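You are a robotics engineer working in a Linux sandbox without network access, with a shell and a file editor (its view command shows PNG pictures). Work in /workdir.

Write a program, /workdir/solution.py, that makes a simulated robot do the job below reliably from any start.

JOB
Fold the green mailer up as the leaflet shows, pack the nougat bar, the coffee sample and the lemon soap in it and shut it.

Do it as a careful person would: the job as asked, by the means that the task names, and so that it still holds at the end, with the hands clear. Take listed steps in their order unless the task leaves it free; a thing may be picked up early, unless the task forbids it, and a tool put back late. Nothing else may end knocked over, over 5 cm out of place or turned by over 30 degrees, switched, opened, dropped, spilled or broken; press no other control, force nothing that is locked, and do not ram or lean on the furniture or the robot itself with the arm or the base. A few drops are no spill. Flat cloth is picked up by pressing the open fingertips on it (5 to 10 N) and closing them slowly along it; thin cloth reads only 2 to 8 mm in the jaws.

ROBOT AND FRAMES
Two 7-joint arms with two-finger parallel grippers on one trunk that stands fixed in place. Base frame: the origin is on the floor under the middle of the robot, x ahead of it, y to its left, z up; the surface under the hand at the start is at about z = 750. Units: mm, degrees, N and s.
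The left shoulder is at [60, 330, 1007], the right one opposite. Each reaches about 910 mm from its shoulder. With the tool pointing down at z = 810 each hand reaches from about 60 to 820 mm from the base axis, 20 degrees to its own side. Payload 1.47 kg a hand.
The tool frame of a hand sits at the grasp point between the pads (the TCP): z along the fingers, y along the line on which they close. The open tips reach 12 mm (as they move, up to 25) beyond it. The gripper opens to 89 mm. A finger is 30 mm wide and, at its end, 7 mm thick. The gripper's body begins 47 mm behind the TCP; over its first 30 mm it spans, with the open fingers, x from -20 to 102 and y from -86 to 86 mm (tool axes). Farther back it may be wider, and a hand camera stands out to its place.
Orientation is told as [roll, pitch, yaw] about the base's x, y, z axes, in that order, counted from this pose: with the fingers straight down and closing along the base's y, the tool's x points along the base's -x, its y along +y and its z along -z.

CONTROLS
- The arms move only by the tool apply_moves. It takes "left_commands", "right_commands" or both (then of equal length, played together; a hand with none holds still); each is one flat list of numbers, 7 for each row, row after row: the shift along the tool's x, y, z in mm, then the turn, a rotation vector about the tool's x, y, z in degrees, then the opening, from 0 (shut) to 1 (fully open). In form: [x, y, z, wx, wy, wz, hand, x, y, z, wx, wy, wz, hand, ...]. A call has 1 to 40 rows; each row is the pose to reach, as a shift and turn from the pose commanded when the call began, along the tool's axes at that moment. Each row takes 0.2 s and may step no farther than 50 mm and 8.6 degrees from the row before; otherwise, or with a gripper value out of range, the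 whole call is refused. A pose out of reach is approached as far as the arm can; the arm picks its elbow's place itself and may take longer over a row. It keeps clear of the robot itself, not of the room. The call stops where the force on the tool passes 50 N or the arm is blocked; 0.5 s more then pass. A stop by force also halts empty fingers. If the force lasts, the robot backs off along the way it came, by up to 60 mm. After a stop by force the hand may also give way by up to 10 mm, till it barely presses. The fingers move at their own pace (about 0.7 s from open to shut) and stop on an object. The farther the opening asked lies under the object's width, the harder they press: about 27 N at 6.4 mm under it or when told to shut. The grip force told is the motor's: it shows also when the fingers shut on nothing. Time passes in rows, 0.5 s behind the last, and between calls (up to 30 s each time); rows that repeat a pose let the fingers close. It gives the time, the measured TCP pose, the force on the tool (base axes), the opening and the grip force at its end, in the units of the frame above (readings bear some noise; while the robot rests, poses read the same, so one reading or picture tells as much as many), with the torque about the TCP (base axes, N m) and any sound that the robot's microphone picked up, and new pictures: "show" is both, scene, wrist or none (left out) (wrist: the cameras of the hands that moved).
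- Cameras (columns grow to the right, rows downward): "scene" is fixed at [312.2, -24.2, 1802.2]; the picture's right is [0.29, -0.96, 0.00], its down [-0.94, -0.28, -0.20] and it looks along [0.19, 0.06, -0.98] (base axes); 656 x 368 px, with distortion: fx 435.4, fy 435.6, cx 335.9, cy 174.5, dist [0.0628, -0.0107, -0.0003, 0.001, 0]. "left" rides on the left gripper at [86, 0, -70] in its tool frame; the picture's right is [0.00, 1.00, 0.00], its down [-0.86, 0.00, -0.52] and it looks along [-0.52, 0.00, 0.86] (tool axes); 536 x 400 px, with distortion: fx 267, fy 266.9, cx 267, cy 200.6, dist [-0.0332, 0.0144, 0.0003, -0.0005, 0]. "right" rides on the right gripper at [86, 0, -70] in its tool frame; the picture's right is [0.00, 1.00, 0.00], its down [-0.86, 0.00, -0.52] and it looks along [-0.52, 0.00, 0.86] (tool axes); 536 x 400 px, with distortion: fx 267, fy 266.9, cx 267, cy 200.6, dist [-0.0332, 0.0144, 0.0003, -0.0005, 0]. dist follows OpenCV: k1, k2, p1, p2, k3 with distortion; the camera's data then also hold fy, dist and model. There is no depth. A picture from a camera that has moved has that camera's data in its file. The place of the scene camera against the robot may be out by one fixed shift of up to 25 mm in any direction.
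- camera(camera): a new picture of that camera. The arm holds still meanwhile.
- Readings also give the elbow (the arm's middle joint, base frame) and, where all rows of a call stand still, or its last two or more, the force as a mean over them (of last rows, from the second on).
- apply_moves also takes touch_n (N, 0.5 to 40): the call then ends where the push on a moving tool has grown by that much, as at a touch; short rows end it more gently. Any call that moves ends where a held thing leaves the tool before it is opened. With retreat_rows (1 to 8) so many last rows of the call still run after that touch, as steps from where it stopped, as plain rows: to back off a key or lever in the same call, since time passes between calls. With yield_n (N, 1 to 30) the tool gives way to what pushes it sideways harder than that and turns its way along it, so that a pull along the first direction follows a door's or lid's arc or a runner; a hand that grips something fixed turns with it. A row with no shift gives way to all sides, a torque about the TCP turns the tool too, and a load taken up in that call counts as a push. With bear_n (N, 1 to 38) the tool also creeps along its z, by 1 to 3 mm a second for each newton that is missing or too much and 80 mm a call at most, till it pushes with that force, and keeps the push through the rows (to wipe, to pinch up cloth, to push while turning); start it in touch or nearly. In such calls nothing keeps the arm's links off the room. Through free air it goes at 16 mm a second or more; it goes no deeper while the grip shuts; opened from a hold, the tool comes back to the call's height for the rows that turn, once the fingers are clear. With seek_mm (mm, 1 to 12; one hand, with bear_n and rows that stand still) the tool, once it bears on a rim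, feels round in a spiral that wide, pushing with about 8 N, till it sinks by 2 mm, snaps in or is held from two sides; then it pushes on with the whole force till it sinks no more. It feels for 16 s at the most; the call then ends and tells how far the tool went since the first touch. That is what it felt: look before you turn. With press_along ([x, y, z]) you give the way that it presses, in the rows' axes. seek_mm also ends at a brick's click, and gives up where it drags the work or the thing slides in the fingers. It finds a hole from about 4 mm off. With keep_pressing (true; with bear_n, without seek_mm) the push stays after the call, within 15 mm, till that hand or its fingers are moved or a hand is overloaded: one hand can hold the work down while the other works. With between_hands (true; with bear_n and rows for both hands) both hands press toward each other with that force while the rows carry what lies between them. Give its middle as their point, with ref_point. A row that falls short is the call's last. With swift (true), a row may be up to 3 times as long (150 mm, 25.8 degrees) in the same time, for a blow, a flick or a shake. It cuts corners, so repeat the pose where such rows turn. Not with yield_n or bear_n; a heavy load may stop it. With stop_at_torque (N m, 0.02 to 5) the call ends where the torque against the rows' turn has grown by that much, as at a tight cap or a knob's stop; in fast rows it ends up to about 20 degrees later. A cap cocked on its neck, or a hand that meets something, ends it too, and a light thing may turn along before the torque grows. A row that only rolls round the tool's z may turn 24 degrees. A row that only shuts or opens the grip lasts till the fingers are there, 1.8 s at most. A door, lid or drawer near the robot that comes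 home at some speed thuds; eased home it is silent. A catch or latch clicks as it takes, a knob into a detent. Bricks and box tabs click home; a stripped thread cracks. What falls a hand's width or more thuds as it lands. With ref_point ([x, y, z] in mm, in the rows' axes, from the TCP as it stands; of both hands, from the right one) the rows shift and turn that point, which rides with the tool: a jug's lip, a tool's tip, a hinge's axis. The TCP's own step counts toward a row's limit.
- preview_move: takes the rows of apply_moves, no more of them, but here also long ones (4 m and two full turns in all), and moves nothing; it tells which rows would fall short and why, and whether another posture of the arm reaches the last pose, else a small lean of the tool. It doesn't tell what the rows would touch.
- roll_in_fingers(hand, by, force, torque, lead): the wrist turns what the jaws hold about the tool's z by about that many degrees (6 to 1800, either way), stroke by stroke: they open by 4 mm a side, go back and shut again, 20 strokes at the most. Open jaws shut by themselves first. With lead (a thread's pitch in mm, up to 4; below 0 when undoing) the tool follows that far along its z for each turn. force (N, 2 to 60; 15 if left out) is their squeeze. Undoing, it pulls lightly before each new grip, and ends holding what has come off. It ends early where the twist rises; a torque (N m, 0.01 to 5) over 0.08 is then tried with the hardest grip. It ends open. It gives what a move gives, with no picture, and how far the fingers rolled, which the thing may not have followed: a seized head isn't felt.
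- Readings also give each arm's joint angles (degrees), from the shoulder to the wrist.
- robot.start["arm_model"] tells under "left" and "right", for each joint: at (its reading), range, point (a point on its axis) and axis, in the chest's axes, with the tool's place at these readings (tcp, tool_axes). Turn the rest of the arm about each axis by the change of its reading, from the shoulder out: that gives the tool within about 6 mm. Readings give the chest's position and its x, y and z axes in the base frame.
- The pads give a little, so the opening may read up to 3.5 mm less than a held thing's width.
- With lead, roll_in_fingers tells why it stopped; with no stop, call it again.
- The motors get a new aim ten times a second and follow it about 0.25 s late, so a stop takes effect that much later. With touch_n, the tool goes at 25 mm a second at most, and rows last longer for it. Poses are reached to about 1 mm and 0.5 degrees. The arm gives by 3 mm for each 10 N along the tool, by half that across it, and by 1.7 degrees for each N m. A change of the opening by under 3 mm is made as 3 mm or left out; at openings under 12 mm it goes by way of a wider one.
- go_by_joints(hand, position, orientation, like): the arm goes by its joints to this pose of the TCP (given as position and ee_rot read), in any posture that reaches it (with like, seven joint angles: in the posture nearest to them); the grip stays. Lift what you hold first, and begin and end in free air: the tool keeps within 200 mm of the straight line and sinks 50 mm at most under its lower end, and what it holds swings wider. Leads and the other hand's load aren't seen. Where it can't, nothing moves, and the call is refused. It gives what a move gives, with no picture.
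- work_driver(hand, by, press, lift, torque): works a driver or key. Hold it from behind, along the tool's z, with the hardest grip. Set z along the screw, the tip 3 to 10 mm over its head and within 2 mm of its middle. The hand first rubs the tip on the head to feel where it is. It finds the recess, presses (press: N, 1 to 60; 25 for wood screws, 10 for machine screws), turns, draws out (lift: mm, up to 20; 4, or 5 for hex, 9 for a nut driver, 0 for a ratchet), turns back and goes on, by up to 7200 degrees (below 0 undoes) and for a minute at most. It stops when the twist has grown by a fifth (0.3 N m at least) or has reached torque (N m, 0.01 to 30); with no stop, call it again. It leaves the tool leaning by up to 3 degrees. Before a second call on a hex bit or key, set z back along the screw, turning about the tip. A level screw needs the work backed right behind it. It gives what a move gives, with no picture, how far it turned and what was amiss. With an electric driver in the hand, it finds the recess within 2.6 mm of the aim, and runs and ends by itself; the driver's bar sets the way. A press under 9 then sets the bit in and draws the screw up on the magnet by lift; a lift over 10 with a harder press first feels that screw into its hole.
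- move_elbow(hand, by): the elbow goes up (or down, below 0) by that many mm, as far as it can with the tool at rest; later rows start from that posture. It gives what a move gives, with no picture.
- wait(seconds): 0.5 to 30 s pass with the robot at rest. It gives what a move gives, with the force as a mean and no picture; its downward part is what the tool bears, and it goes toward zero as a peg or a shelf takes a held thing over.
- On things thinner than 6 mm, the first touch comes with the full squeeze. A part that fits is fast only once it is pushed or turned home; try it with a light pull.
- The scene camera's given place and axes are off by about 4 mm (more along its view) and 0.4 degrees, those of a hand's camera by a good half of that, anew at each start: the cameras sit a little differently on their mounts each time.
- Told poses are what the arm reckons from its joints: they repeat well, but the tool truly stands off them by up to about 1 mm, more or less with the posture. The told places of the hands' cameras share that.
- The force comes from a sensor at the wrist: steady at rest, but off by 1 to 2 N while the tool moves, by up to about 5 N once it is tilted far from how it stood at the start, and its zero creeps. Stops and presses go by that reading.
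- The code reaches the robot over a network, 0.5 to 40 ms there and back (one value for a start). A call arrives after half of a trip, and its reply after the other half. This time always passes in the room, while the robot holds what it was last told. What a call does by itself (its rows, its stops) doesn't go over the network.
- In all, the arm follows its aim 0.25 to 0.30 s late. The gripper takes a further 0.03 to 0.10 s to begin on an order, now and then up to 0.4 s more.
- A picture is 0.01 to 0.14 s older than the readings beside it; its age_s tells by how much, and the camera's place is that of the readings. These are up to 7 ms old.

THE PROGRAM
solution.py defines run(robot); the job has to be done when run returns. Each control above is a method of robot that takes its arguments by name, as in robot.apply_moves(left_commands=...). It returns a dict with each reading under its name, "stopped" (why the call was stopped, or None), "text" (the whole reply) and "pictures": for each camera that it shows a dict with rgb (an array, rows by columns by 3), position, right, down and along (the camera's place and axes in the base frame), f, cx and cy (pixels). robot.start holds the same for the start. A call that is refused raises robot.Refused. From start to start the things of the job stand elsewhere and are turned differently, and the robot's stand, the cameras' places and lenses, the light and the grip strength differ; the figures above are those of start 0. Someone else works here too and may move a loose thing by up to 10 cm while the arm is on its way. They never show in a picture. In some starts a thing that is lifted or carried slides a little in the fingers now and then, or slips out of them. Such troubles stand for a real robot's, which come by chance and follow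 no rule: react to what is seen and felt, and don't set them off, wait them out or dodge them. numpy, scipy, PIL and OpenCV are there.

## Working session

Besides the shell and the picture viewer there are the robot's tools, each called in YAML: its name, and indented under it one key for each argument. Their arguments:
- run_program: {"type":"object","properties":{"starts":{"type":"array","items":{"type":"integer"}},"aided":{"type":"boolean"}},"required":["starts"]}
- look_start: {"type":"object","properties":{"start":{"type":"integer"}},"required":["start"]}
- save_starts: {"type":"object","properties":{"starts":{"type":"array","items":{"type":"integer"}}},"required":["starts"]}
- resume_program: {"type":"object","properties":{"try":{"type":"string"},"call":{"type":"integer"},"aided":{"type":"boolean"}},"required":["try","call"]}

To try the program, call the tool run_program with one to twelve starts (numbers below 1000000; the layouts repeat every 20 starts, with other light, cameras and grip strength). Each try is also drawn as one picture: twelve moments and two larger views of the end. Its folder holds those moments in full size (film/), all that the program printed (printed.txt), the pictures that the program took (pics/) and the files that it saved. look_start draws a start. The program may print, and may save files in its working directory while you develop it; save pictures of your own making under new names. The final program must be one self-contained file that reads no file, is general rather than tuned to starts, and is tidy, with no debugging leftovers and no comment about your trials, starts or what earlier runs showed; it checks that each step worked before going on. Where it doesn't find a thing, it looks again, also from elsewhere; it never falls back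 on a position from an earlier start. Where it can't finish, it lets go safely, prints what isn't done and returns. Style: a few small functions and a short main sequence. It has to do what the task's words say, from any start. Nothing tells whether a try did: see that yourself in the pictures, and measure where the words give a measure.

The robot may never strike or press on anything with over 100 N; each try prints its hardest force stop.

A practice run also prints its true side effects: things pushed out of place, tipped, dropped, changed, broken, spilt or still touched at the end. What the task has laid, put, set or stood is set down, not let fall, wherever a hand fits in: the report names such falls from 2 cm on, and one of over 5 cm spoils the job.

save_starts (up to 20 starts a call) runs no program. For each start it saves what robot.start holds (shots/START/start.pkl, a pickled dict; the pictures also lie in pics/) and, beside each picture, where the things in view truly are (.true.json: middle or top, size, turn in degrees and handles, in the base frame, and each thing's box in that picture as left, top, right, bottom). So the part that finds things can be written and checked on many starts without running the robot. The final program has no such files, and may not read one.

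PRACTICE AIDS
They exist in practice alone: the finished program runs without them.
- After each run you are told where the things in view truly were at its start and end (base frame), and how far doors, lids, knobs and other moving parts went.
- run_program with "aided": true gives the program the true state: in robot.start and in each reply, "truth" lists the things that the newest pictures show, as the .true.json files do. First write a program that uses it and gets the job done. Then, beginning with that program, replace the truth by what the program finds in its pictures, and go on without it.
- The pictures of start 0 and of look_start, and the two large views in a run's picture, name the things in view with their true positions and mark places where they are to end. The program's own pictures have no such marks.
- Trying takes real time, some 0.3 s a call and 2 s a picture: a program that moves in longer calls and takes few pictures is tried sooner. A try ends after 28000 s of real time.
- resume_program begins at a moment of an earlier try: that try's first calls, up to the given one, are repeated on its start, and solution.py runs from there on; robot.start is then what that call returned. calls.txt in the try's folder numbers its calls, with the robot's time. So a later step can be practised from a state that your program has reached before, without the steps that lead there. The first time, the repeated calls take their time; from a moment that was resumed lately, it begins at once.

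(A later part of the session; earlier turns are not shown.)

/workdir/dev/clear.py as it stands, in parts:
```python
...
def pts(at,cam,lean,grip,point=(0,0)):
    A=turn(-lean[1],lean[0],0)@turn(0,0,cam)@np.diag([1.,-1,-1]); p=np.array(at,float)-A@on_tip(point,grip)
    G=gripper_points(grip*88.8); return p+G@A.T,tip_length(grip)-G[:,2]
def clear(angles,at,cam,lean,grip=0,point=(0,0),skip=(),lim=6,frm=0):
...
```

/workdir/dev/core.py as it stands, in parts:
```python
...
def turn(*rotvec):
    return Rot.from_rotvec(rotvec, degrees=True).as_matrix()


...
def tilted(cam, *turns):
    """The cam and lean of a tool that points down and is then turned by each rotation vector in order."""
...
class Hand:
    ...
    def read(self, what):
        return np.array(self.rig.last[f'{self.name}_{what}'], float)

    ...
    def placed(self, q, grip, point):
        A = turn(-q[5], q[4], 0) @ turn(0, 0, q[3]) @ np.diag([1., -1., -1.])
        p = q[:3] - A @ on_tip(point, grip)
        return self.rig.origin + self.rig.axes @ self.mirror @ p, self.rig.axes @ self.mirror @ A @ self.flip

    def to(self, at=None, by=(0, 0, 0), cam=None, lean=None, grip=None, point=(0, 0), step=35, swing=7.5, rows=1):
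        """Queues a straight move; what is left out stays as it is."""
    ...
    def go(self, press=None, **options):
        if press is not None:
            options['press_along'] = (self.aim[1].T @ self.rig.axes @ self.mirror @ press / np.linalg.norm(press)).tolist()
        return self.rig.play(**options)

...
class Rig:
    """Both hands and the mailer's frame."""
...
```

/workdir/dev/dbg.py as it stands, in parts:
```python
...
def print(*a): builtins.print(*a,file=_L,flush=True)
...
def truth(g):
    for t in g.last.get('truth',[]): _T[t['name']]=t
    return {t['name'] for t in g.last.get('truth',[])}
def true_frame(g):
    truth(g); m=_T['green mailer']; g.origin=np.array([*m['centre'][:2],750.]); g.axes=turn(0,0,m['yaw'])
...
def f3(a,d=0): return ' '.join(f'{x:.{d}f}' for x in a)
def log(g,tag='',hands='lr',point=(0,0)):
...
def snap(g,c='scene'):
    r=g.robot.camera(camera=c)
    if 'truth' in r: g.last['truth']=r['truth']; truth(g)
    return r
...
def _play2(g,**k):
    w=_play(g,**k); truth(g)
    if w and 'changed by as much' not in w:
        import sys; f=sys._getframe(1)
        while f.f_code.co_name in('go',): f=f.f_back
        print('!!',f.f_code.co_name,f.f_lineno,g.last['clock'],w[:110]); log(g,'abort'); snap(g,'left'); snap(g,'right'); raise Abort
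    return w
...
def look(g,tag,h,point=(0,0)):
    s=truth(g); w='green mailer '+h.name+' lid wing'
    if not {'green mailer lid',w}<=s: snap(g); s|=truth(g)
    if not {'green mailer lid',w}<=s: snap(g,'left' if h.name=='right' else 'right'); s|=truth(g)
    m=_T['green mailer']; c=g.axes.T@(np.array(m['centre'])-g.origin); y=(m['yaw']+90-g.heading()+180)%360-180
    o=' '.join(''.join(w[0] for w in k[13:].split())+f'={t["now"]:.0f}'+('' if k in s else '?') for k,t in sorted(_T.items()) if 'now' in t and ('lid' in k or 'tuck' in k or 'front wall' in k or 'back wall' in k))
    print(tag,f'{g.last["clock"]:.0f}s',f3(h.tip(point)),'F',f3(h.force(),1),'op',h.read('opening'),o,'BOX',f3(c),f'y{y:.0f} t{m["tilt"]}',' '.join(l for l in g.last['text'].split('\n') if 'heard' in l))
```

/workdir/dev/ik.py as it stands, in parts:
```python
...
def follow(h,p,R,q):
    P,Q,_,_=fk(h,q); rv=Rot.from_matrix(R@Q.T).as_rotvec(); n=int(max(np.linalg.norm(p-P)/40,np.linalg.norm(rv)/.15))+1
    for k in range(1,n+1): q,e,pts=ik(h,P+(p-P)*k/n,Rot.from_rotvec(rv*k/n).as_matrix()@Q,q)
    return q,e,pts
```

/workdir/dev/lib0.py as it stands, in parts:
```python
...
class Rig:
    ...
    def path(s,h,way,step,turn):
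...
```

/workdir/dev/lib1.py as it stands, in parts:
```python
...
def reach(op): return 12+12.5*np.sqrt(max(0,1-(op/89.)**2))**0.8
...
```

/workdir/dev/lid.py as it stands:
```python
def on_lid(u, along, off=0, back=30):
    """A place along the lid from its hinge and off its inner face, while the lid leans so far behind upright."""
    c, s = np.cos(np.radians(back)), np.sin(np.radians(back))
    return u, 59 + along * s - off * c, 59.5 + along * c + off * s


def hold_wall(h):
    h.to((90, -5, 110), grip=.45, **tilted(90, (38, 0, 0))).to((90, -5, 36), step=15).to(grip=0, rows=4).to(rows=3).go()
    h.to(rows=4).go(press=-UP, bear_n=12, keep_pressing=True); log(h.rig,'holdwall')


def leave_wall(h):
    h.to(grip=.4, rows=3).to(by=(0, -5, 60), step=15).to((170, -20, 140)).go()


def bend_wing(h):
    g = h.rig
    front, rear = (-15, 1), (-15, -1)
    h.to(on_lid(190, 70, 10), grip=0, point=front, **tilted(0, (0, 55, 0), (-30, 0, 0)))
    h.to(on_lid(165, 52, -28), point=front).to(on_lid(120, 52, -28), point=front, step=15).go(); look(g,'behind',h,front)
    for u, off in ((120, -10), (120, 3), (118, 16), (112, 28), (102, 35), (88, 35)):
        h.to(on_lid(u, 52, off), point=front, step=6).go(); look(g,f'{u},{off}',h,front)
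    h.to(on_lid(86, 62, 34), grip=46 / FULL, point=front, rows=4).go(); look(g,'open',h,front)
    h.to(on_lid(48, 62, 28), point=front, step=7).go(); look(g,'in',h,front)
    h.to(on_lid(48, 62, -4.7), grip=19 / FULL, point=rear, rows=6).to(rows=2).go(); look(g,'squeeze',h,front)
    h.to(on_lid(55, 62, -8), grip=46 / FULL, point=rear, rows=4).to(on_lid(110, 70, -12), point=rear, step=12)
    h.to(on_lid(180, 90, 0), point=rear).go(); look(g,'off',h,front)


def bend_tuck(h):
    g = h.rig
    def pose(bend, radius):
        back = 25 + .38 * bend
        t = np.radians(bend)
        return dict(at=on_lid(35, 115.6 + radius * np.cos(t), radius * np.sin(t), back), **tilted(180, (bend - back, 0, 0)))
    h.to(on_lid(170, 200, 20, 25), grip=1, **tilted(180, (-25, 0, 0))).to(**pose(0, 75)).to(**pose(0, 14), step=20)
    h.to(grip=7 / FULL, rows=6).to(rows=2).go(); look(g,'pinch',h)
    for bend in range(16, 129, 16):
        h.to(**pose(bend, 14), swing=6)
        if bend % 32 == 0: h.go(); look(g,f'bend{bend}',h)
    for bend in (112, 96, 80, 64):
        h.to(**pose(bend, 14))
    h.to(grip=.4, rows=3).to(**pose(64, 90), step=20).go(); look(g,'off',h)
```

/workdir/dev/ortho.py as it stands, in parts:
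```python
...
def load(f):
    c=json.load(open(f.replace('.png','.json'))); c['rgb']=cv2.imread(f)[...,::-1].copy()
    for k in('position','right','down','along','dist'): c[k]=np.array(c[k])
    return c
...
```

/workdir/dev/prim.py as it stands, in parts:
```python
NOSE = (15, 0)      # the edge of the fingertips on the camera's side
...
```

resume_program:
  try: "046_start19"
  call: 120
  aided: true

```text
start 19: the program ran to its end; ended at 383 s after 47 calls; force stops 0; side effects: sample box right side is still touched; sample box right inner is still touched; picture: runs/047_start19/film.png
truly, at the start (base frame, mm): green mailer middle [435.0, 9.0, 751.0], turned -84.0 degrees; nougat bar middle [524.0, 352.0, 767.0], turned 99.0 degrees; green mailer inside top [439.0, 10.0, 753.0], turned -84.0 degrees; coffee sample middle [514.0, -423.0, 767.0], turned 5.0 degrees; lemon soap middle [499.0, -332.0, 767.0], turned 14.0 degrees; green mailer left outer wall middle [421.0, 131.0, 751.0], turned to -0.0 degrees (shut 90.0, open 0.0); green mailer left back ear middle [508.0, 134.0, 751.0], turned to 0.0 degrees (shut 90.0, open 0.0); green mailer left wall top middle [418.0, 163.0, 751.0], turned to 0.0 degrees (shut 90.0, open 0.0); green mailer left inner wall middle [414.0, 195.0, 751.0], turned to 0.0 degrees (shut 90.0, open 0.0); green mailer back wall middle [522.0, 19.0, 751.0], turned to -0.0 degrees (shut 90.0, open 0.0); green mailer left front ear middle [336.0, 115.0, 751.0], turned to -0.0 degrees (shut 90.0, open 0.0); green mailer front wall middle [348.0, 0.0, 751.0], turned to 0.0 degrees (shut 90.0, open 0.0); green mailer left lid wing middle [598.0, 131.0, 751.0], turned to 0.0 degrees (shut 90.0, open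 0.0); green mailer lid middle [608.0, 28.0, 751.0], turned to -0.0 degrees (shut 90.0, open 0.0); green mailer right inner wall middle [455.0, -176.0, 751.0], turned to 0.0 degrees (shut 90.0, open 0.0); green mailer right outer wall middle [448.0, -112.0, 751.0], turned to -0.0 degrees (shut 90.0, open 0.0)
truly, at the end (base frame, mm): green mailer middle [428.0, -3.0, 751.0], turned -83.0 degrees; nougat bar middle [524.0, 352.0, 767.0], turned 99.0 degrees; green mailer inside top [432.0, -3.0, 753.0], turned -83.0 degrees; coffee sample middle [514.0, -423.0, 767.0], turned 5.0 degrees; lemon soap middle [499.0, -332.0, 767.0], turned 14.0 degrees; green mailer right wall top middle [439.0, -93.0, 809.0], turned to 91.5 degrees (shut 90.0, open 0.0); green mailer right inner wall middle [439.0, -90.0, 781.0], turned to 88.9 degrees (shut 90.0, open 0.0); green mailer right outer wall middle [439.0, -96.0, 781.0], turned to 89.6 degrees (shut 90.0, open 0.0); green mailer right lid wing middle [488.0, -100.0, 867.0], turned to 15.4 degrees (shut 90.0, open 0.0); green mailer front wall middle [370.0, -10.0, 780.0], turned to 89.9 degrees (shut 90.0, open 0.0); green mailer back wall middle [486.0, 4.0, 781.0], turned to 91.0 degrees (shut 90.0, open 0.0); green mailer lid middle [481.0, 3.0, 867.0], turned to 3.9 degrees (shut 90.0, open 0.0); green mailer left lid wing middle [467.0, 105.0, 868.0], turned to 5.1 degrees (shut 90.0, open 0.0); green mailer left inner wall middle [418.0, 82.0, 781.0], turned to 88.1 degrees (shut 90.0, open 0.0); green mailer left wall top middle [418.0, 86.0, 809.0], turned to 91.2 degrees (shut 90.0, open 0.0); green mailer tuck flap middle [475.0, 2.0, 949.0], turned to -1.1 degrees (shut 90.0, open 0.0)
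truly, parts that move: green mailer left outer wall turns from 90 (shut) to 0 (open) degrees: -0 at the start, -0 to 90.4 on the way, 89.5 at the end; green mailer left back ear turns from 90 (shut) to 0 (open) degrees: 0 at the start, 0 to 89.6 on the way, 89.5 at the end; green mailer left wall top turns from 90 (shut) to 0 (open) degrees: 0 at the start, 0 to 98.9 on the way, 91.2 at the end; green mailer left inner wall turns from 90 (shut) to 0 (open) degrees: 0 at the start, 0 to 108.2 on the way, 88.1 at the end; green mailer back wall turns from 90 (shut) to 0 (open) degrees: -0 at the start, -0 to 91.3 on the way, 91 at the end; green mailer left front ear turns from 90 (shut) to 0 (open) degrees: -0 at the start, -0 to -0 on the way, -0 at the end; green mailer front wall turns from 90 (shut) to 0 (open) degrees: 0 at the start, 0 to 89.9 on the way, 89.9 at the end; green mailer left lid wing turns from 90 (shut) to 0 (open) degrees: 0 at the start, 0 to 17 on the way, 5.1 at the end
```

```bash
cd /workdir; dev/L 220; tail -1 $(ls -d runs/* | tail -1)/calls.txt | cut -c1-150
```

```text
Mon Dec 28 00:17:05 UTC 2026
/workdir/runs/047_start19
holdwall322s |l 88.3 -2.8 36.7 F -1.5 -0.3 17.9 |r 149.4 -44.5 152.5 F -1.3 0.1 -0.4 | bw=89 fw=89 lbe=90 liw=88 low=90 lwt=93 l=-30 rbe=90? riw=88 row=90 rwt=91 BOX 2 3 2 y1 t0 
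behind 327s 120 110 91 F -0.2 -0.4 0.0 op 0.0 bw=90 fw=90 llw=0 l=-30? rlw=0 BOX -0 -1 2 y-1 t0 
120,-10 329s 120 94 100 F -0.7 0.3 -0.1 op 0.0 bw=90 fw=90 llw=0 l=-30? rlw=0 BOX -1 -1 2 y-1 t0 
120,3 331s 121 82 106 F -0.6 0.5 -0.4 op 0.0 bw=90 fw=90 llw=0 l=-30? rlw=2 BOX -0 -2 2 y-1 t0 
118,16 332s 119 71 113 F -0.7 0.9 -0.9 op 0.0 bw=90 fw=90 llw=0 l=-30? rlw=7 BOX -0 -3 2 y-1 t1 
112,28 333s 114 61 120 F 1.6 1.3 -0.8 op 0.0 bw=91 fw=90 llw=0 l=-30? rlw=17 BOX -0 -3 4 y-1 t2 
102,35 334s 105 55 123 F 4.4 0.2 0.4 op 0.0 bw=91 fw=90 llw=0 l=-30? rlw=33 BOX -2 -1 4 y0 t2 
88,35 335s 90 55 123 F 2.5 1.2 0.2 op 0.0 bw=91 fw=90 llw=0 l=-30? rlw=35 BOX -2 -2 4 y-1 t1 
open 337s 87 60 132 F 1.0 0.9 0.0 op 46.3 bw=91 fw=90 llw=0 l=-3 rlw=24 BOX -1 -3 3 y-1 t1 
in 338s 49 66 128 F -0.4 0.9 0.6 op 46.3 bw=91 fw=90 llw=0 l=4 rlw=16 tf=-1 BOX -1 -3 2 y-1 t0 
squeeze 341s 49 72 124 F -0.8 0.8 0.2 op 18.8 bw=91 fw=90 llw=0 l=-3 rlw=16 tf=-1 BOX -0 -3 2 y-1 t0 
off 344s 180 57 164 F -0.9 0.4 -0.2 op 45.6 bw=91 fw=90 llw=0 l=2 rlw=16 tf=-1? BOX -1 -2 1 y-1 t0 
holdwall354s |l 90.2 -5.1 29.7 F -2.6 2.3 10.5 |r 89.8 -5.0 36.3 F -2.1 -1.6 7.8 | bw=90 fw=90 lbe=90? liw=87 low=90 lwt=94 l=2? rbe=90 riw=89 rlw=15 row=90 rwt=91 
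behind 363s 119 109 91 F 0.3 0.2 0.5 op 0.0 bw=90 fw=90 llw=0 l=1 rlw=15 tf=-1? BOX 0 0 1 y0 t0 
120,-10 364s 119 94 100 F 0.1 0.1 0.7 op 0.0 bw=90 fw=90 llw=0 l=1 rlw=15 tf=-1? BOX 0 0 1 y0 t0 
120,3 365s 120 83 106 F 0.2 0.2 0.7 op 0.0 bw=90 fw=90 llw=0 l=1 rlw=15 tf=-1? BOX 0 0 1 y0 t0 
118,16 366s 118 71 113 F 0.3 0.2 0.8 op 0.0 bw=90 fw=90 llw=0 l=1 rlw=15 tf=-1? BOX 0 0 1 y0 t0 
112,28 367s 113 61 119 F 3.2 1.2 0.1 op 0.0 bw=90 fw=90 llw=10 l=3 rlw=15 tf=-1? BOX 0 0 4 y0 t2 
102,35 368s 103 55 122 F 3.4 1.8 -0.3 op 0.0 bw=91 fw=90 llw=17 l=8 rlw=15 tf=-1? BOX 0 0 4 y0 t2 
88,35 370s 88 55 123 F 1.6 1.7 1.0 op 0.0 bw=91 fw=90 llw=12 l=15 rlw=15 tf=-1? BOX 0 0 3 y0 t1 
open 371s 85 61 130 F 0.2 0.4 0.8 op 45.6 bw=91 fw=90 llw=7 l=10 rlw=15 tf=-1? BOX -0 -1 2 y0 t0 
in 373s 47 66 128 F 0.5 0.5 0.8 op 45.6 bw=91 fw=90 llw=5 l=8 rlw=15 tf=-1 BOX 0 0 1 y0 t0 
squeeze 375s 47 72 124 F 0.1 0.1 0.6 op 18.8 bw=91 fw=90 llw=5 l=4 rlw=15 tf=-1 BOX -1 0 1 y0 t0 
off 378s 179 58 164 F 0.1 0.0 0.6 op 45.6 bw=91 fw=90 llw=5 l=4 rlw=15 tf=-1 BOX -1 0 1 y0 t0 
!! bend_tuck 479 382.5 out of reach
abort   382s |l 178.4 104.8 208.2 F 0.2 0.3 0.5 |r 89.5 -4.7 36.3 F -2.0 -0.2 10.9 | bw=91 fw=90 lbe=90? liw=88 llw=5 low=90? lwt=91 l=4 rbe=90? riw=89 rlw=15 row=90 rwt=92 left hand out of reach, approached as far as th
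167 382.5 s camera
```

```bash
cd /workdir
cat > v/t1.py <<'E'
import sys,pickle; sys.path.insert(0,'/workdir/dev'); import ik
exec(open('/workdir/dev/clear.py').read()); exec(open('/workdir/dev/lid.py').read())
print(ik.AM['left']['range'])
class Rb: start=pickle.load(open('/workdir/shots/19/start.pkl','rb'))
g=Rig(Rb); g.origin=np.array([420.,0,750]); h=g.left
def solve(q,at,cam,lean,grip,point=(0,0)):
    p,R=h.placed(np.r_[at,cam,lean],grip,point); return ik.follow(h.name,p,R,q)
H=tilted(90,(38,0,0)); HP=pts((90,-5,36),H['cam'],H['lean'],.1)[0]*[-1,1,1]
for skew,b0,b1 in((60,15,15),(55,20,20),(50,10,20),(65,20,30)):
    q=Rb.start['left_joint angles']
    for cam in range(270,89,-30): q,e,_=solve(q,(200,0,250),cam,(0,0),1)
    print('skew',skew,b0,b1); cam=180
    for bend in range(0,141,10):
        back=b0+(b1-b0)*bend/140; t=np.radians(bend); r=24
        P=tilted(180,(0,skew,0),(0,0,-bend),(-back,0,0)); P['cam']=cam=cam+(P['cam']-cam+180)%360-180
        at=on_lid(81+r*np.cos(t),76,r*np.sin(t),back)
        q,e,_=solve(q,at,P['cam'],P['lean'],.04,(15,0))
        A={'front':90,'back':90,'front ear':90,'back ear':90,'outer':90,'top':90,'inner':90,'right wing':bend,'left wing':75,'lid':-back,'tuck':0}
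        if bend in(0,40,80,110,130,140): print(bend,round(e),np.round(q),round(cam),np.round(P['lean']),clear(A,at,P['cam'],P['lean'],.04,(15,0),skip=('right wing',),lim=5),'gap',round(cKDTree(HP).query(pts(at,P['cam'],P['lean'],.04,(15,0))[0])[0].min()))
E
python3 v/t1.py
```

```text
[[-175.0, 175.0], [-116.0, 118.0], [-175.0, 175.0], [-3.0, 181.0], [-175.0, 175.0], [-95.0, 178.0], [-175.0, 175.0]]
skew 60 15 15
0 0 [   9.   18.   -9.  123.   67.   75. -123.] 171 [60.  9.]  gap 172
40 0 [  21.   -7.   -0.  149.  101.   29. -114.] 134 [ 44. -27.]  gap 155
80 71 [  -6.   -4.   35.  135.  172.   -4. -161.] 99 [ 10. -44.]  gap 88
110 0 [ -75.  -46.  116.  105.  173.  -39. -103.] 73 [-19. -42.]  gap 9
130 0 [-93. -59. 126.  77. 175. -65. -93.] 55 [-36. -33.]  gap 4
140 0 [-104.  -67.  132.   58.  175.  -80.  -89.] 46 [-44. -27.]  gap 2
skew 55 20 20
0 0 [   5.   20.   -4.  118.   60.   75. -113.] 170 [56. 13.]  gap 175
40 0 [ 16.  -6.   3. 145.  80.  30. -91.] 132 [ 40. -19.]  gap 159
80 0 [-29. -18.  68. 154.  22.   1.  14.] 98 [  9. -34.]  gap 95
110 0 [-49. -48.  91. 134.  22.  34.  47.] 73 [-17. -32.]  gap 45
130 0 [-62. -59.  98. 115.  20.  58.  63.] 56 [-33. -25.]  gap 9
140 0 [-70. -63. 100. 103.  19.  70.  70.] 48 [-40. -19.] tuck 3 @69 gap 2
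skew 50 10 20
0 0 [  11.   12.   -7.  125.   60.   66. -119.] 175 [50.  7.]  gap 168
40 0 [ 21.  -8.   3. 148.  81.  25. -94.] 136 [ 37. -21.]  gap 155
80 0 [-27. -20.  67. 154.  23.   4.  12.] 99 [  8. -34.]  gap 93
110 0 [-50. -45.  91. 134.  23.  36.  46.] 73 [-16. -30.]  gap 50
130 0 [-64. -55.  98. 114.  21.  60.  62.] 55 [-30. -21.]  gap 20
140 0 [-72. -60. 101. 102.  20.  72.  68.] 47 [-36. -15.] tuck 0 @69 gap 4
skew 65 20 30
0 0 [   6.   23.   -9.  120.   70.   80. -121.] 167 [66. 10.]  gap 175
40 0 [  19.   -4.   -2.  147.   97.   33. -107.] 130 [ 46. -25.]  gap 158
80 0 [ -67.  -16.  104.  127.  171.  -13. -138.] 97 [ 10. -39.]  gap 95
110 0 [ -88.  -43.  125.   96.  174.  -46. -113.] 75 [-19. -34.]  gap 44
130 0 [-106.  -61.  135.   63.  174.  -75. -104.] 61 [-37. -25.]  gap 4
140 5 [-119.  -76.  138.   33.  175.  -95. -102.] 53 [-45. -19.]  gap 1
```

```bash
cd /workdir; sed -i 's/in((60,15,15),(55,20,20),(50,10,20),(65,20,30))/in((55,20,50),(58,25,55),(58,30,40))/; s/back=b0+(b1-b0)\*bend\/140/back=b0+(b1-b0)*min(1,bend\/90)/; s/^print(ik.AM.*//' v/t1.py; python3 v/t1.py
```

```text
skew 55 20 50
0 0 [   5.   20.   -4.  118.   60.   75. -113.] 170 [56. 13.]  gap 175
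40 0 [ 16.   1.  -1. 136.  61.  41. -70.] 128 [39. -8.]  gap 166
80 0 [ 22.   4.   6. 127.   5.  38.  17.] 96 [ 8. -8.]  gap 124
110 0 [ 33.  19.   4. 104. -18.  66.  58.] 78 [-16.  -3.]  gap 80
130 0 [ 40.  35.   2.  82. -23.  87.  73.] 65 [-32.   2.]  gap 49
140 0 [ 43.  45.  -0.  68. -23.  99.  78.] 58 [-39.   6.] tuck 3 @69 gap 48
skew 58 25 55
0 0 [   3.   24.   -3.  115.   61.   79. -111.] 166 [59. 16.]  gap 179
40 0 [ 14.   4.  -1. 134.  61.  44. -69.] 125 [41. -6.]  gap 168
80 0 [ 24.   6.   3. 125.   7.  41.  16.] 96 [ 8. -6.]  gap 125
110 0 [ 36.  21.   1. 101. -16.  68.  55.] 79 [-17.  -1.]  gap 83
130 0 [ 43.  38.  -2.  78. -20.  90.  68.] 67 [-33.   4.]  gap 52
140 0 [ 46.  49.  -4.  62. -21. 102.  72.] 61 [-41.   8.] tuck 5 @69 gap 51
skew 58 30 40
0 0 [   0.   27.   -1.  111.   59.   81. -106.] 163 [60. 19.]  gap 182
40 0 [ 13.   1.   2. 137.  65.  41. -73.] 126 [41. -9.]  gap 166
80 0 [ 13.  -3.  17. 139.  -3.  23.  25.] 97 [  9. -19.]  gap 119
110 0 [ 20.  12.  22. 117. -34.  57.  75.] 77 [-17. -16.]  gap 62
130 0 [ 29.  28.  20.  96. -38.  82.  90.] 63 [-33. -10.]  gap 27
140 0 [ 34.  37.  18.  82. -38.  94.  94.] 56 [-41.  -5.] tuck 5 @69 gap 23
```

```bash
cd /workdir; python3 - <<'E'
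s=open('dev/lid.py').read()
s=s[:s.index('def bend_wing')]+'''def bend_wing(h):
    """Pinches the wing and turns it about its crease, leaning the lid back meanwhile to keep the wrist in reach."""
    g = h.rig
    def pose(bend, back, out=0):
        t, r = np.radians(bend), 24 + .82 * out
        return dict(at=on_lid(81 + r * np.cos(t), 76 + .57 * out, r * np.sin(t), back), point=NOSE,
                    **tilted(180, (0, 55, 0), (0, 0, -bend), (-back, 0, 0)))
    h.to(grip=.7, **pose(0, 27, 80)).to(**pose(0, 27), step=15).to(grip=0, rows=5).to(rows=2).go(); look(g,'pinch',h,NOSE)
    for bend in range(10, 141, 10):
        h.to(**pose(bend, min(50, 27 + bend / 4)), swing=5.5)
        if bend in (40,90,120,140): h.go(); look(g,f'bend{bend}',h,NOSE)
    for bend in range(125, 79, -15):
        h.to(**pose(bend, 32 + (bend - 80) / 3))
    h.to(grip=.25, rows=3).to(**pose(80, 32, 70), step=15).go(); look(g,'off',h,NOSE)


def bend_tuck(h):
    g = h.rig
    def pose(bend, back, radius=14):
        t = np.radians(bend)
        return dict(at=on_lid(35, 115.6 + radius * np.cos(t), radius * np.sin(t), back), **tilted(180, (bend - back, 0, 0)))
    h.to(by=(0, 0, 70), grip=1).to(**pose(0, 22, 75)).to(**pose(0, 22), step=20)
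    h.to(grip=0, rows=6).to(rows=2).go(); look(g,'pinch',h)
    for bend in range(16, 129, 16):
        h.to(**pose(bend, 22 + .42 * bend), swing=5)
        if bend % 32 == 0: h.go(); look(g,f'bend{bend}',h)
    for bend in (112, 96, 80, 64):
        h.to(**pose(bend, 4 + .56 * bend))
    h.to(grip=.4, rows=3).to(**pose(64, 40, 90), step=20).go(); look(g,'off',h)
'''
open('dev/lid.py','w').write(s)
E
dev/B prim lid e10; python3 dev/mock.py 19
```

```text
7 bend_wing if bend in (40,90,120,140): h.go(); look(g,f'bend{bend}',h,NOSE) {'gap': 47, 'table': 99, 'reach': 68}
8 bend_wing h.to(grip=.25, rows=3).to(**pose(80, 32, 70), step=15).go(); look(g,'o {'gap': 45, 'table': 99, 'reach': 38}
start 19 calls 27
```

resume_program:
  try: "046_start19"
  call: 120
  aided: true

```text
start 19: the program ran to its end; ended at 339 s after 11 calls; force stops 0; side effects: sample box right dust is still touched; sample box left side is still touched; sample box left inner is still touched; picture: runs/048_start19/film.png
truly, at the start (base frame, mm): green mailer middle [435.0, 9.0, 751.0], turned -84.0 degrees; nougat bar middle [524.0, 352.0, 767.0], turned 99.0 degrees; green mailer inside top [439.0, 10.0, 753.0], turned -84.0 degrees; coffee sample middle [514.0, -423.0, 767.0], turned 5.0 degrees; lemon soap middle [499.0, -332.0, 767.0], turned 14.0 degrees; green mailer left outer wall middle [421.0, 131.0, 751.0], turned to -0.0 degrees (shut 90.0, open 0.0); green mailer left back ear middle [508.0, 134.0, 751.0], turned to 0.0 degrees (shut 90.0, open 0.0); green mailer left wall top middle [418.0, 163.0, 751.0], turned to 0.0 degrees (shut 90.0, open 0.0); green mailer left inner wall middle [414.0, 195.0, 751.0], turned to 0.0 degrees (shut 90.0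, open 0.0); green mailer back wall middle [522.0, 19.0, 751.0], turned to -0.0 degrees (shut 90.0, open 0.0); green mailer left front ear middle [336.0, 115.0, 751.0], turned to -0.0 degrees (shut 90.0, open 0.0); green mailer front wall middle [348.0, 0.0, 751.0], turned to 0.0 degrees (shut 90.0, open 0.0); green mailer left lid wing middle [598.0, 131.0, 751.0], turned to 0.0 degrees (shut 90.0, open 0.0); green mailer lid middle [608.0, 28.0, 751.0], turned to -0.0 degrees (shut 90.0, open 0.0); green mailer right inner wall middle [455.0, -176.0, 751.0], turned to 0.0 degrees (shut 90.0, open 0.0); green mailer right outer wall middle [448.0, -112.0, 751.0], turned to -0.0 degrees (shut 90.0, open 0.0)
truly, at the end (base frame, mm): green mailer middle [427.0, -3.0, 751.0], turned -83.0 degrees; nougat bar middle [524.0, 352.0, 767.0], turned 99.0 degrees; green mailer inside top [431.0, -2.0, 753.0], turned -83.0 degrees; coffee sample middle [514.0, -423.0, 767.0], turned 5.0 degrees; lemon soap middle [499.0, -332.0, 767.0], turned 14.0 degrees; green mailer left wall top middle [415.0, 86.0, 809.0], turned to 93.6 degrees (shut 90.0, open 0.0); green mailer left outer wall middle [415.0, 90.0, 781.0], turned to 89.9 degrees (shut 90.0, open 0.0); green mailer left inner wall middle [416.0, 83.0, 781.0], turned to 86.9 degrees (shut 90.0, open 0.0); green mailer right lid wing middle [528.0, -60.0, 861.0], turned to 126.2 degrees (shut 90.0, open 0.0); green mailer lid middle [529.0, 11.0, 847.0], turned to -49.4 degrees (shut 90.0, open 0.0); green mailer tuck flap middle [592.0, 19.0, 900.0], turned to -1.1 degrees (shut 90.0, open 0.0); green mailer front wall middle [368.0, -10.0, 780.0], turned to 89.8 degrees (shut 90.0, open 0.0); green mailer back wall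 middle [486.0, 5.0, 781.0], turned to 89.8 degrees (shut 90.0, open 0.0); green mailer right wall top middle [439.0, -92.0, 809.0], turned to 91.1 degrees (shut 90.0, open 0.0); green mailer left lid wing middle [517.0, 113.0, 848.0], turned to 0.3 degrees (shut 90.0, open 0.0); green mailer right inner wall middle [438.0, -88.0, 781.0], turned to 88.2 degrees (shut 90.0, open 0.0)
truly, parts that move: green mailer left outer wall turns from 90 (shut) to 0 (open) degrees: -0 at the start, -0 to 90 on the way, 89.9 at the end; green mailer left back ear turns from 90 (shut) to 0 (open) degrees: 0 at the start, 0 to 89.6 on the way, 89.5 at the end; green mailer left wall top turns from 90 (shut) to 0 (open) degrees: 0 at the start, 0 to 93.6 on the way, 93.6 at the end; green mailer left inner wall turns from 90 (shut) to 0 (open) degrees: 0 at the start, 0 to 87.6 on the way, 86.9 at the end; green mailer back wall turns from 90 (shut) to 0 (open) degrees: -0 at the start, -0 to 89.8 on the way, 89.8 at the end; green mailer left front ear turns from 90 (shut) to 0 (open) degrees: -0 at the start, -0 to 89.6 on the way, 89.6 at the end; green mailer front wall turns from 90 (shut) to 0 (open) degrees: 0 at the start, 0 to 89.8 on the way, 89.8 at the end; green mailer left lid wing turns from 90 (shut) to 0 (open) degrees: 0 at the start, 0 to 0.3 on the way, 0.3 at the end
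```

```bash
cd /workdir; dev/L 220; tail -1 $(ls -d runs/* | tail -1)/calls.txt | cut -c1-150
```

```text
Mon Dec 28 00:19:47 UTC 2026
/workdir/runs/048_start19
holdwall322s |l 88.3 -2.8 36.7 F -1.5 -0.3 17.9 |r 149.4 -44.5 152.5 F -1.3 0.1 -0.4 | bw=89 fw=89 lbe=90 lfe=90 liw=88 low=90 lwt=93 l=-30 rbe=90? rfe=90 riw=88? row=90? rwt=91 BOX 2 3 2 y1 t0 
pinch 329s 105 93 128 F -1.7 -1.2 1.7 op 2.8 bw=90 fw=90 llw=0 l=-27 rlw=-1 BOX -1 -1 1 y-1 t0 
bend40 332s 100 93 130 F -1.0 0.1 -0.1 op 3.2 bw=89 fw=90 llw=0 l=-36 rlw=39 BOX -1 -1 2 y-1 t0 
bend90 336s 82 101 129 F 0.2 1.9 0.5 op 2.8 bw=89 fw=90 llw=0? l=-48 rlw=89 tf=-1 BOX -1 -2 2 y-1 t0 
bend120 338s 70 104 126 F 0.5 0.8 4.9 op 3.2 bw=89 fw=90 llw=0? l=-49 rlw=120 tf=-1 BOX -1 -2 1 y-1 t0 
!! bend_wing 468 338.8 out of reach
abort   339s |l 92.7 -5.2 33.0 F 1.2 -3.3 9.7 |r 61.1 90.7 122.4 F -1.7 0.1 5.3 | bw=90 fw=90 lbe=90 lfe=90 liw=87 low=90 lwt=94 l=-49 rbe=90? rfe=90? riw=88? rlw=126 row=90? rwt=91 BOX -2 -2 1 y-1 t0 right hand out of r
131 338.8 s camera
```

```bash
cd /workdir; cat > v/t1.py <<'E'
import sys,pickle; sys.path.insert(0,'/workdir/dev'); import ik
exec(open('/workdir/dev/clear.py').read()); exec(open('/workdir/dev/lid.py').read())
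class Rb: start=pickle.load(open('/workdir/shots/19/start.pkl','rb'))
g=Rig(Rb); h=g.right
P,Q,J,ax=ik.fk('right',Rb.start['right_joint angles']); print(np.round((J-P)@Q), np.round(J))
def solve(q,at,cam,lean,grip,point=(0,0)):
    p,R=h.placed(np.r_[at,cam,lean],grip,point); return ik.follow(h.name,p,R,q)
def holder(cam,back):
    H=tilted(cam,(back,0,0)); return cKDTree(pts((90,-5,36),H['cam'],H['lean'],.1)[0]*[-1,1,1])
HP=holder(90,38),holder(90,45),holder(270,35)
for o,hd,skew,sched in(((427,-3),7,55,(27,49,50)),((400,0),0,55,(27,45,35)),((400,60),0,55,(27,45,30)),((400,60),0,50,(27,45,30)),((380,-40),0,55,(27,45,35))):
    g.origin=np.array([*o,750.]); g.axes=turn(0,0,hd-90)
    q=Rb.start['right_joint angles']
    for cam in range(270,179,-30): q,e,_=solve(q,(200,0,250),cam,(0,0),1)
    print(o,hd,skew,sched); cam=180
    for bend in range(0,141,10):
        back=np.interp(bend,(0,80,140),sched); t=np.radians(bend); r=24
        P=tilted(180,(0,skew,0),(0,0,-bend),(-back,0,0)); P['cam']=cam=cam+(P['cam']-cam+180)%360-180
        at=on_lid(81+r*np.cos(t),76,r*np.sin(t),back)
        q,e,J=solve(q,at,P['cam'],P['lean'],.04,(15,0))
        if bend in(70,120,140): print(bend,round(e),np.round(q),round(cam),np.round(P['lean']),'gap',[round(k.query(pts(at,P['cam'],P['lean'],.04,(15,0))[0])[0].min()) for k in HP])
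E
python3 v/t1.py
```

```text
[[ 345.  -50.   35.]
 [ 345.  -50.   35.]
 [ 368. -279. -146.]
 [ 326. -263. -172.]
 [  53.  -54. -247.]
 [  53.  -54. -247.]
 [   0.    0. -150.]] [[  60. -330. 1007.]
 [  60. -330. 1007.]
 [  37. -559. 1188.]
 [  79. -543. 1214.]
 [ 351. -334. 1289.]
 [ 351. -334. 1289.]
 [ 405. -280. 1192.]]
(427, -3) 7 55 (27, 49, 50)
70 0 [ 150.  -12. -125.  125.    7.   37.   -2.] 103 [16. -7.] gap [141, 145, 146]
120 0 [ 174.  -46. -115.   90.  -56.   93.   80.] 71 [-24.  -1.] gap [63, 70, 91]
140 50 [174. -68. -96.  84. -79. 118.  98.] 58 [-39.   6.] gap [48, 61, 89]
(400, 0) 0 55 (27, 45, 35)
70 0 [ 78.  -5. -51. 138.  13.  29.   3.] 103 [ 16. -10.] gap [139, 142, 140]
120 0 [ 84.  20. -44. 112. -14.  62.  70.] 69 [-24. -12.] gap [48, 55, 69]
140 0 [ 82.  37. -43.  93.  -9.  80.  80.] 53 [-39.  -6.] gap [21, 32, 60]
(400, 60) 0 55 (27, 45, 30)
70 0 [ 145.   -5. -112.  133.    7.   28.   14.] 103 [ 16. -10.] gap [139, 142, 140]
120 0 [ 175.  -52. -101.   98.  -70.  100.  107.] 68 [-24. -15.] gap [44, 49, 62]
140 58 [175. -69. -88.  96. -82. 120. 125.] 51 [-39. -11.] gap [12, 22, 49]
(400, 60) 0 50 (27, 45, 30)
70 0 [ 153.   -8. -121.  128.    5.   36.   14.] 104 [15. -5.] gap [140, 144, 145]
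120 0 [ 174.  -51. -102.   96.  -65.   98.  104.] 67 [-23. -10.] gap [52, 58, 71]
140 53 [174. -62. -95.  95. -74. 113. 123.] 50 [-36.  -6.] gap [23, 33, 59]
(380, -40) 0 55 (27, 45, 35)
70 0 [ 60. -12. -37. 145.   8.  29.   2.] 103 [ 16. -10.] gap [139, 142, 140]
120 0 [ 59.   8. -17. 121. -27.  62.  78.] 69 [-24. -12.] gap [48, 55, 69]
140 0 [ 62.  23. -17. 104. -25.  80.  92.] 53 [-39.  -6.] gap [21, 32, 60]
```

```bash
cd /workdir; python3 - <<'E'
s=open('dev/lid.py').read()
a=s.index('def hold_wall'); b=s.index('def leave_wall')
s=s[:a]+'''def hold_wall(h, origin, heading=0):
    """Takes the tray by a side wall, which squares it to the hand, and slides it to a new place."""
    g = h.rig
    grasp = dict(at=(90, -5, 36), **tilted(90, (42, 0, 0)))
    h.to(grip=.45, **{**grasp, 'at': (90, -5, 110)}).to(**grasp, step=15).to(grip=0, rows=5).to(rows=2).go(); log(g,'holdwall')
    g.origin, g.axes = origin, turn(0, 0, heading - 90)
    h.to(**grasp, step=8, swing=3).go(); log(g,'moved')


'''+s[b:]
s=s.replace("min(50, 27 + bend / 4)","np.interp(bend, (0, 80, 140), (27, 45, 38))").replace("32 + (bend - 80) / 3","np.interp(bend, (80, 110, 140), (35, 41, 38))").replace("pose(80, 32, 70)","pose(80, 35, 70)")
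open('dev/lid.py','w').write(s)
s=open('dev/dbg.py').read()
s=s.replace("""f'y{y:.0f} t{m["tilt"]}',""","""f'y{y:.0f} t{m["tilt"]}','Q',f3(h.read('joint angles')),""")
s=s.replace("w[:110]); log(g,'abort')","w[:110],[l for l in g.last['text'].split('\\n') if 'reach' in l or 'joint' in l]); log(g,'abort')")
open('dev/dbg.py','w').write(s)
E
cat > dev/e10.py <<'E'
def main(robot):
    g=Rig(robot); L,R=g.hands
    truth(g); true_frame(g)
    hold_wall(L,np.array([400.,0,750])); bend_wing(R)
    R.to((170,-20,160),**tilted(90,(38,0,0))).go()
    leave_wall(L); hold_wall(R,np.array([400.,0,750]))
    bend_wing(L); bend_tuck(L)
    L.to((200,0,200),cam=90,lean=(0,-20)).go(); leave_wall(R); snap(g,'left'); snap(g,'right'); snap(g); log(g,'done')
    L.to(rows=1).go()
E
dev/B prim lid e10; python3 dev/mock.py 19
```

```text
start 19 calls 27
```

resume_program:
  try: "046_start19"
  call: 120
  aided: true

```text
start 19: the program ran to its end; ended at 344 s after 11 calls; force stops 0; side effects: sample box right dust is still touched; sample box left side is still touched; sample box left inner is still touched; picture: runs/049_start19/film.png
truly, at the start (base frame, mm): green mailer middle [435.0, 9.0, 751.0], turned -84.0 degrees; nougat bar middle [524.0, 352.0, 767.0], turned 99.0 degrees; green mailer inside top [439.0, 10.0, 753.0], turned -84.0 degrees; coffee sample middle [514.0, -423.0, 767.0], turned 5.0 degrees; lemon soap middle [499.0, -332.0, 767.0], turned 14.0 degrees; green mailer left outer wall middle [421.0, 131.0, 751.0], turned to -0.0 degrees (shut 90.0, open 0.0); green mailer left back ear middle [508.0, 134.0, 751.0], turned to 0.0 degrees (shut 90.0, open 0.0); green mailer left wall top middle [418.0, 163.0, 751.0], turned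 to 0.0 degrees (shut 90.0, open 0.0); green mailer left inner wall middle [414.0, 195.0, 751.0], turned to 0.0 degrees (shut 90.0, open 0.0); green mailer back wall middle [522.0, 19.0, 751.0], turned to -0.0 degrees (shut 90.0, open 0.0); green mailer left front ear middle [336.0, 115.0, 751.0], turned to -0.0 degrees (shut 90.0, open 0.0); green mailer front wall middle [348.0, 0.0, 751.0], turned to 0.0 degrees (shut 90.0, open 0.0); green mailer left lid wing middle [598.0, 131.0, 751.0], turned to 0.0 degrees (shut 90.0, open 0.0); green mailer lid middle [608.0, 28.0, 751.0], turned to -0.0 degrees (shut 90.0, open 0.0); green mailer right inner wall middle [455.0, -176.0, 751.0], turned to 0.0 degrees (shut 90.0, open 0.0); green mailer right outer wall middle [448.0, -112.0, 751.0], turned to -0.0 degrees (shut 90.0, open 0.0)
truly, at the end (base frame, mm): green mailer middle [400.0, 0.0, 752.0], turned -90.0 degrees; nougat bar middle [524.0, 352.0, 767.0], turned 99.0 degrees; green mailer inside top [404.0, 0.0, 753.0], turned -90.0 degrees; coffee sample middle [514.0, -423.0, 767.0], turned 5.0 degrees; lemon soap middle [499.0, -332.0, 767.0], turned 14.0 degrees; green mailer left wall top middle [400.0, 90.0, 809.0], turned to 93.0 degrees (shut 90.0, open 0.0); green mailer left outer wall middle [400.0, 94.0, 781.0], turned to 89.6 degrees (shut 90.0, open 0.0); green mailer left inner wall middle [400.0, 87.0, 781.0], turned to 87.4 degrees (shut 90.0, open 0.0); green mailer right lid wing middle [484.0, -67.0, 865.0], turned to 134.3 degrees (shut 90.0, open 0.0); green mailer lid middle [495.0, 0.0, 855.0], turned to -38.0 degrees (shut 90.0, open 0.0); green mailer tuck flap middle [547.0, 0.0, 919.0], turned to -1.1 degrees (shut 90.0, open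 0.0); green mailer front wall middle [340.0, 0.0, 780.0], turned to 89.4 degrees (shut 90.0, open 0.0); green mailer back wall middle [459.0, 0.0, 781.0], turned to 89.4 degrees (shut 90.0, open 0.0); green mailer right wall top middle [399.0, -90.0, 810.0], turned to 91.4 degrees (shut 90.0, open 0.0); green mailer left lid wing middle [496.0, 103.0, 855.0], turned to 0.3 degrees (shut 90.0, open 0.0); green mailer right inner wall middle [399.0, -86.0, 781.0], turned to 87.9 degrees (shut 90.0, open 0.0)
truly, parts that move: green mailer left outer wall turns from 90 (shut) to 0 (open) degrees: -0 at the start, -0 to 89.9 on the way, 89.6 at the end; green mailer left back ear turns from 90 (shut) to 0 (open) degrees: 0 at the start, 0 to 89.6 on the way, 89.5 at the end; green mailer left wall top turns from 90 (shut) to 0 (open) degrees: 0 at the start, 0 to 93.1 on the way, 93 at the end; green mailer left inner wall turns from 90 (shut) to 0 (open) degrees: 0 at the start, 0 to 87.4 on the way, 87.4 at the end; green mailer back wall turns from 90 (shut) to 0 (open) degrees: -0 at the start, -0 to 89.6 on the way, 89.4 at the end; green mailer left front ear turns from 90 (shut) to 0 (open) degrees: -0 at the start, -0 to 89.6 on the way, 89.5 at the end; green mailer front wall turns from 90 (shut) to 0 (open) degrees: 0 at the start, 0 to 89.4 on the way, 89.4 at the end; green mailer left lid wing turns from 90 (shut) to 0 (open) degrees: 0 at the start, 0 to 0.3 on the way, 0.3 at the end
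```

```bash
cd /workdir; dev/L 420; tail -1 $(ls -d runs/* | tail -1)/calls.txt | cut -c1-150
```

```text
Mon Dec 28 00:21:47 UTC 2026
/workdir/runs/049_start19
holdwall326s |l 89.8 -4.3 36.7 F 0.4 0.2 0.2 |r 149.3 -44.4 152.5 F -1.1 -0.3 -0.5 | bw=89 fw=89 lbe=90 lfe=90 liw=87 low=90 lwt=93 l=-30 rbe=90? rfe=90 riw=88? row=90? rwt=91 
moved   327s |l 90.3 -3.8 36.6 F 0.3 0.3 0.1 |r 156.5 0.0 152.5 F -1.3 -0.6 -0.2 | bw=89 fw=89 lbe=90 lfe=90 liw=87 low=90 lwt=93 l=-30 rbe=90? rfe=90? riw=88? row=90? rwt=91 
pinch 335s 106 93 127 F -0.9 -0.1 0.0 op 2.8 bw=89 fw=89 llw=0 l=-26 rlw=0 BOX 1 -0 2 y0 t0 Q 111 -96 -90 119 -42 64 -38 
bend40 338s 100 91 131 F -0.2 -0.1 -0.9 op 3.2 bw=90 fw=89 llw=0 l=-36 rlw=39 BOX -0 -1 2 y0 t0 Q 105 -69 -89 138 -55 39 13 
bend90 340s 82 94 132 F -0.1 -0.4 -1.3 op 3.2 bw=89 fw=89 llw=0? l=-43 rlw=90 tf=-1 BOX -0 -1 2 y0 t0 Q 129 -28 -90 127 -46 52 65 
bend120 342s 70 93 131 F -0.7 0.2 -1.1 op 3.2 bw=89 fw=89 llw=0? l=-40 rlw=120 tf=-1 BOX 0 0 2 y0 t0 Q 170 -31 -116 107 -51 82 93 
!! bend_wing 472 343.7 out of reach ['left_joint angles: [-51.6, -41.0, 116.8, 141.3, 139.1, -7.1, -63.7]', 'right_joint angles: [175.5, -68.6, -91.0, 89.7, -79.3, 123.6, 113.3]', 'right hand out of reach, approached as far as the arm can: row 5 (row 5: joint 1 at its end (1 is at the shoulder); short by 5.0 mm and 5.0 degrees)', "right joints allow a turn about the tool's z of: [60.0, -290.0]"]
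abort   344s |l 90.4 -4.0 36.6 F 0.6 0.9 0.4 |r 59.3 81.0 124.4 F -0.6 -0.3 -0.7 | bw=89 fw=89 lbe=90 lfe=90 liw=87 low=90 lwt=93 l=-38 rbe=90? rfe=90? riw=88? rlw=134 row=90? rwt=91 right hand out of reach, approached as far as the arm can: row 5 (row 5: joint 1 at its end (1 is at the shoulder); short by 5.0 mm and 5.0 degrees)
131 343.8 s camera
```

```bash
cd /workdir; cat > v/t2.py <<'E'
import sys,pickle; sys.path.insert(0,'/workdir/dev'); import ik
exec(open('/workdir/dev/clear.py').read()); exec(open('/workdir/dev/lid.py').read())
class Rb: start=pickle.load(open('/workdir/shots/19/start.pkl','rb'))
g=Rig(Rb); h=g.right; g.origin=np.array([400.,0,750])
for s in('left','right'):
    P,Q,J,ax=ik.fk(s,np.zeros(7)); print(s,np.round(ax,2).tolist(),np.round(J).tolist())
def solve(q,at,cam,lean,grip,point=(0,0)):
    p,R=h.placed(np.r_[at,cam,lean],grip,point); return ik.follow(h.name,p,R,q)
for q in([111,-96,-90,119,-42,64,-38],[-69,96,90,119,-42,64,-38],[0,30,0,119,-60,75,-38]):
    for bend in range(0,141,10):
        back=np.interp(bend,(0,80,140),(27,45,38)); t=np.radians(bend); r=24
        P=tilted(180,(0,55,0),(0,0,-bend),(-back,0,0))
        q,e,J=solve(q,on_lid(81+r*np.cos(t),76,r*np.sin(t),back),P['cam'],P['lean'],.04,(15,0))
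        if bend in(0,40,90,120,140): print(bend,round(e),np.round(q),np.round(J[3]))
for n in range(0,20,3):
    s=pickle.load(open(f'/workdir/shots/{n}/start.pkl','rb')); print(n,s['left_joint angles'],s['right_joint angles'],s['left_position'],s['right_position'])
E
python3 v/t2.py
```

```text
left [[0.0, 0.0, -1.0], [-0.0, 1.0, 0.0], [-0.0, -0.0, -1.0], [0.0, 1.0, -0.0], [-0.0, -0.0, -1.0], [-0.0, 1.0, -0.0], [-0.0, -0.0, -1.0]] [[60.0, 330.0, 1007.0], [60.0, 330.0, 1007.0], [60.0, 330.0, 1300.0], [112.0, 330.0, 1300.0], [35.0, 330.0, 1643.0], [35.0, 330.0, 1643.0], [-41.0, 330.0, 1739.0]]
right [[0.0, 0.0, 1.0], [-0.0, 1.0, 0.0], [0.0, -0.0, 1.0], [0.0, 1.0, 0.0], [0.0, -0.0, 1.0], [0.0, 1.0, -0.0], [0.0, 0.0, 1.0]] [[60.0, -330.0, 1007.0], [60.0, -330.0, 1007.0], [60.0, -330.0, 1300.0], [113.0, -330.0, 1300.0], [35.0, -330.0, 1643.0], [35.0, -330.0, 1643.0], [-41.0, -330.0, 1740.0]]
0 0 [111. -96. -90. 119. -42.  64. -38.] [ 215. -582.  975.]
40 0 [105. -69. -89. 138. -55.  39.  13.] [ 183. -580. 1111.]
90 0 [130. -29. -90. 126. -47.  53.  66.] [ 191. -407. 1263.]
120 0 [ 172.  -30. -118.  106.  -49.   81.   93.] [ 234. -308. 1248.]
140 26 [174. -65. -93.  92. -75. 122. 116.] [ 331. -308. 1128.]
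0 0 [-69.  96.  90. 119. -42.  64. -38.] [ 215. -582.  975.]
40 0 [-75.  69.  91. 138. -55.  39.  13.] [ 183. -580. 1111.]
90 0 [-50.  29.  90. 127. -47.  53.  66.] [ 191. -407. 1263.]
120 0 [ -8.  30.  62. 106. -49.  81.  93.] [ 234. -308. 1248.]
140 0 [ 13.  43.  50.  86. -52. 103. 106.] [ 270. -242. 1199.]
0 0 [ -24.   24.   28.  118.   50.   70. -103.] [ 218. -373. 1256.]
40 0 [-17.  -0.  32. 138.  60.  43. -68.] [ 108. -316. 1300.]
90 0 [-15.   2.  48. 129. -12.  40.  41.] [ 114. -304. 1299.]
120 0 [  5.  22.  45. 108. -41.  75.  87.] [ 202. -281. 1264.]
140 0 [ 20.  38.  37.  87. -45.  98. 102.] [ 248. -226. 1213.]
0 [39.5, -15.7, -14.4, 119.0, -4.0, 76.2, -153.5] [78.2, -35.7, -45.6, 123.7, -24.8, 83.6, -138.5] [429.0, 173.0, 1049.5] [407.7, -219.1, 1051.7]
3 [61.1, -23.7, -22.6, 119.7, -8.9, 82.4, -138.6] [55.2, -11.0, -25.8, 115.4, -4.9, 74.5, -148.9] [369.4, 131.2, 1079.1] [442.2, -136.3, 1039.8]
6 [39.5, -13.4, -13.9, 122.8, -3.4, 70.2, -152.8] [81.5, -27.6, -49.6, 123.7, -21.3, 76.1, -139.2] [433.5, 161.8, 1013.8] [424.6, -183.7, 1023.2]
9 [38.4, -19.0, -14.9, 119.7, -5.0, 78.8, -154.8] [81.2, -28.9, -49.7, 125.5, -22.5, 75.2, -138.8] [420.2, 194.5, 1062.7] [422.5, -188.7, 1015.4]
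12 [37.0, -24.0, -16.2, 125.5, -6.6, 77.7, -156.4] [83.3, -16.4, -49.9, 114.9, -12.9, 76.2, -142.2] [405.5, 222.7, 1050.8] [442.0, -137.5, 1042.1]
15 [27.1, -3.9, 3.5, 113.6, 0.3, 70.3, -149.5] [58.6, -43.0, -37.7, 125.7, -24.6, 90.8, -151.4] [452.8, 96.5, 1013.7] [380.2, -318.3, 1077.3]
18 [53.3, -23.7, -27.2, 116.6, -10.7, 84.9, -150.9] [61.4, -23.6, -22.9, 120.7, -9.1, 81.4, -138.3] [411.9, 211.3, 1092.2] [369.3, -129.6, 1072.3]
```

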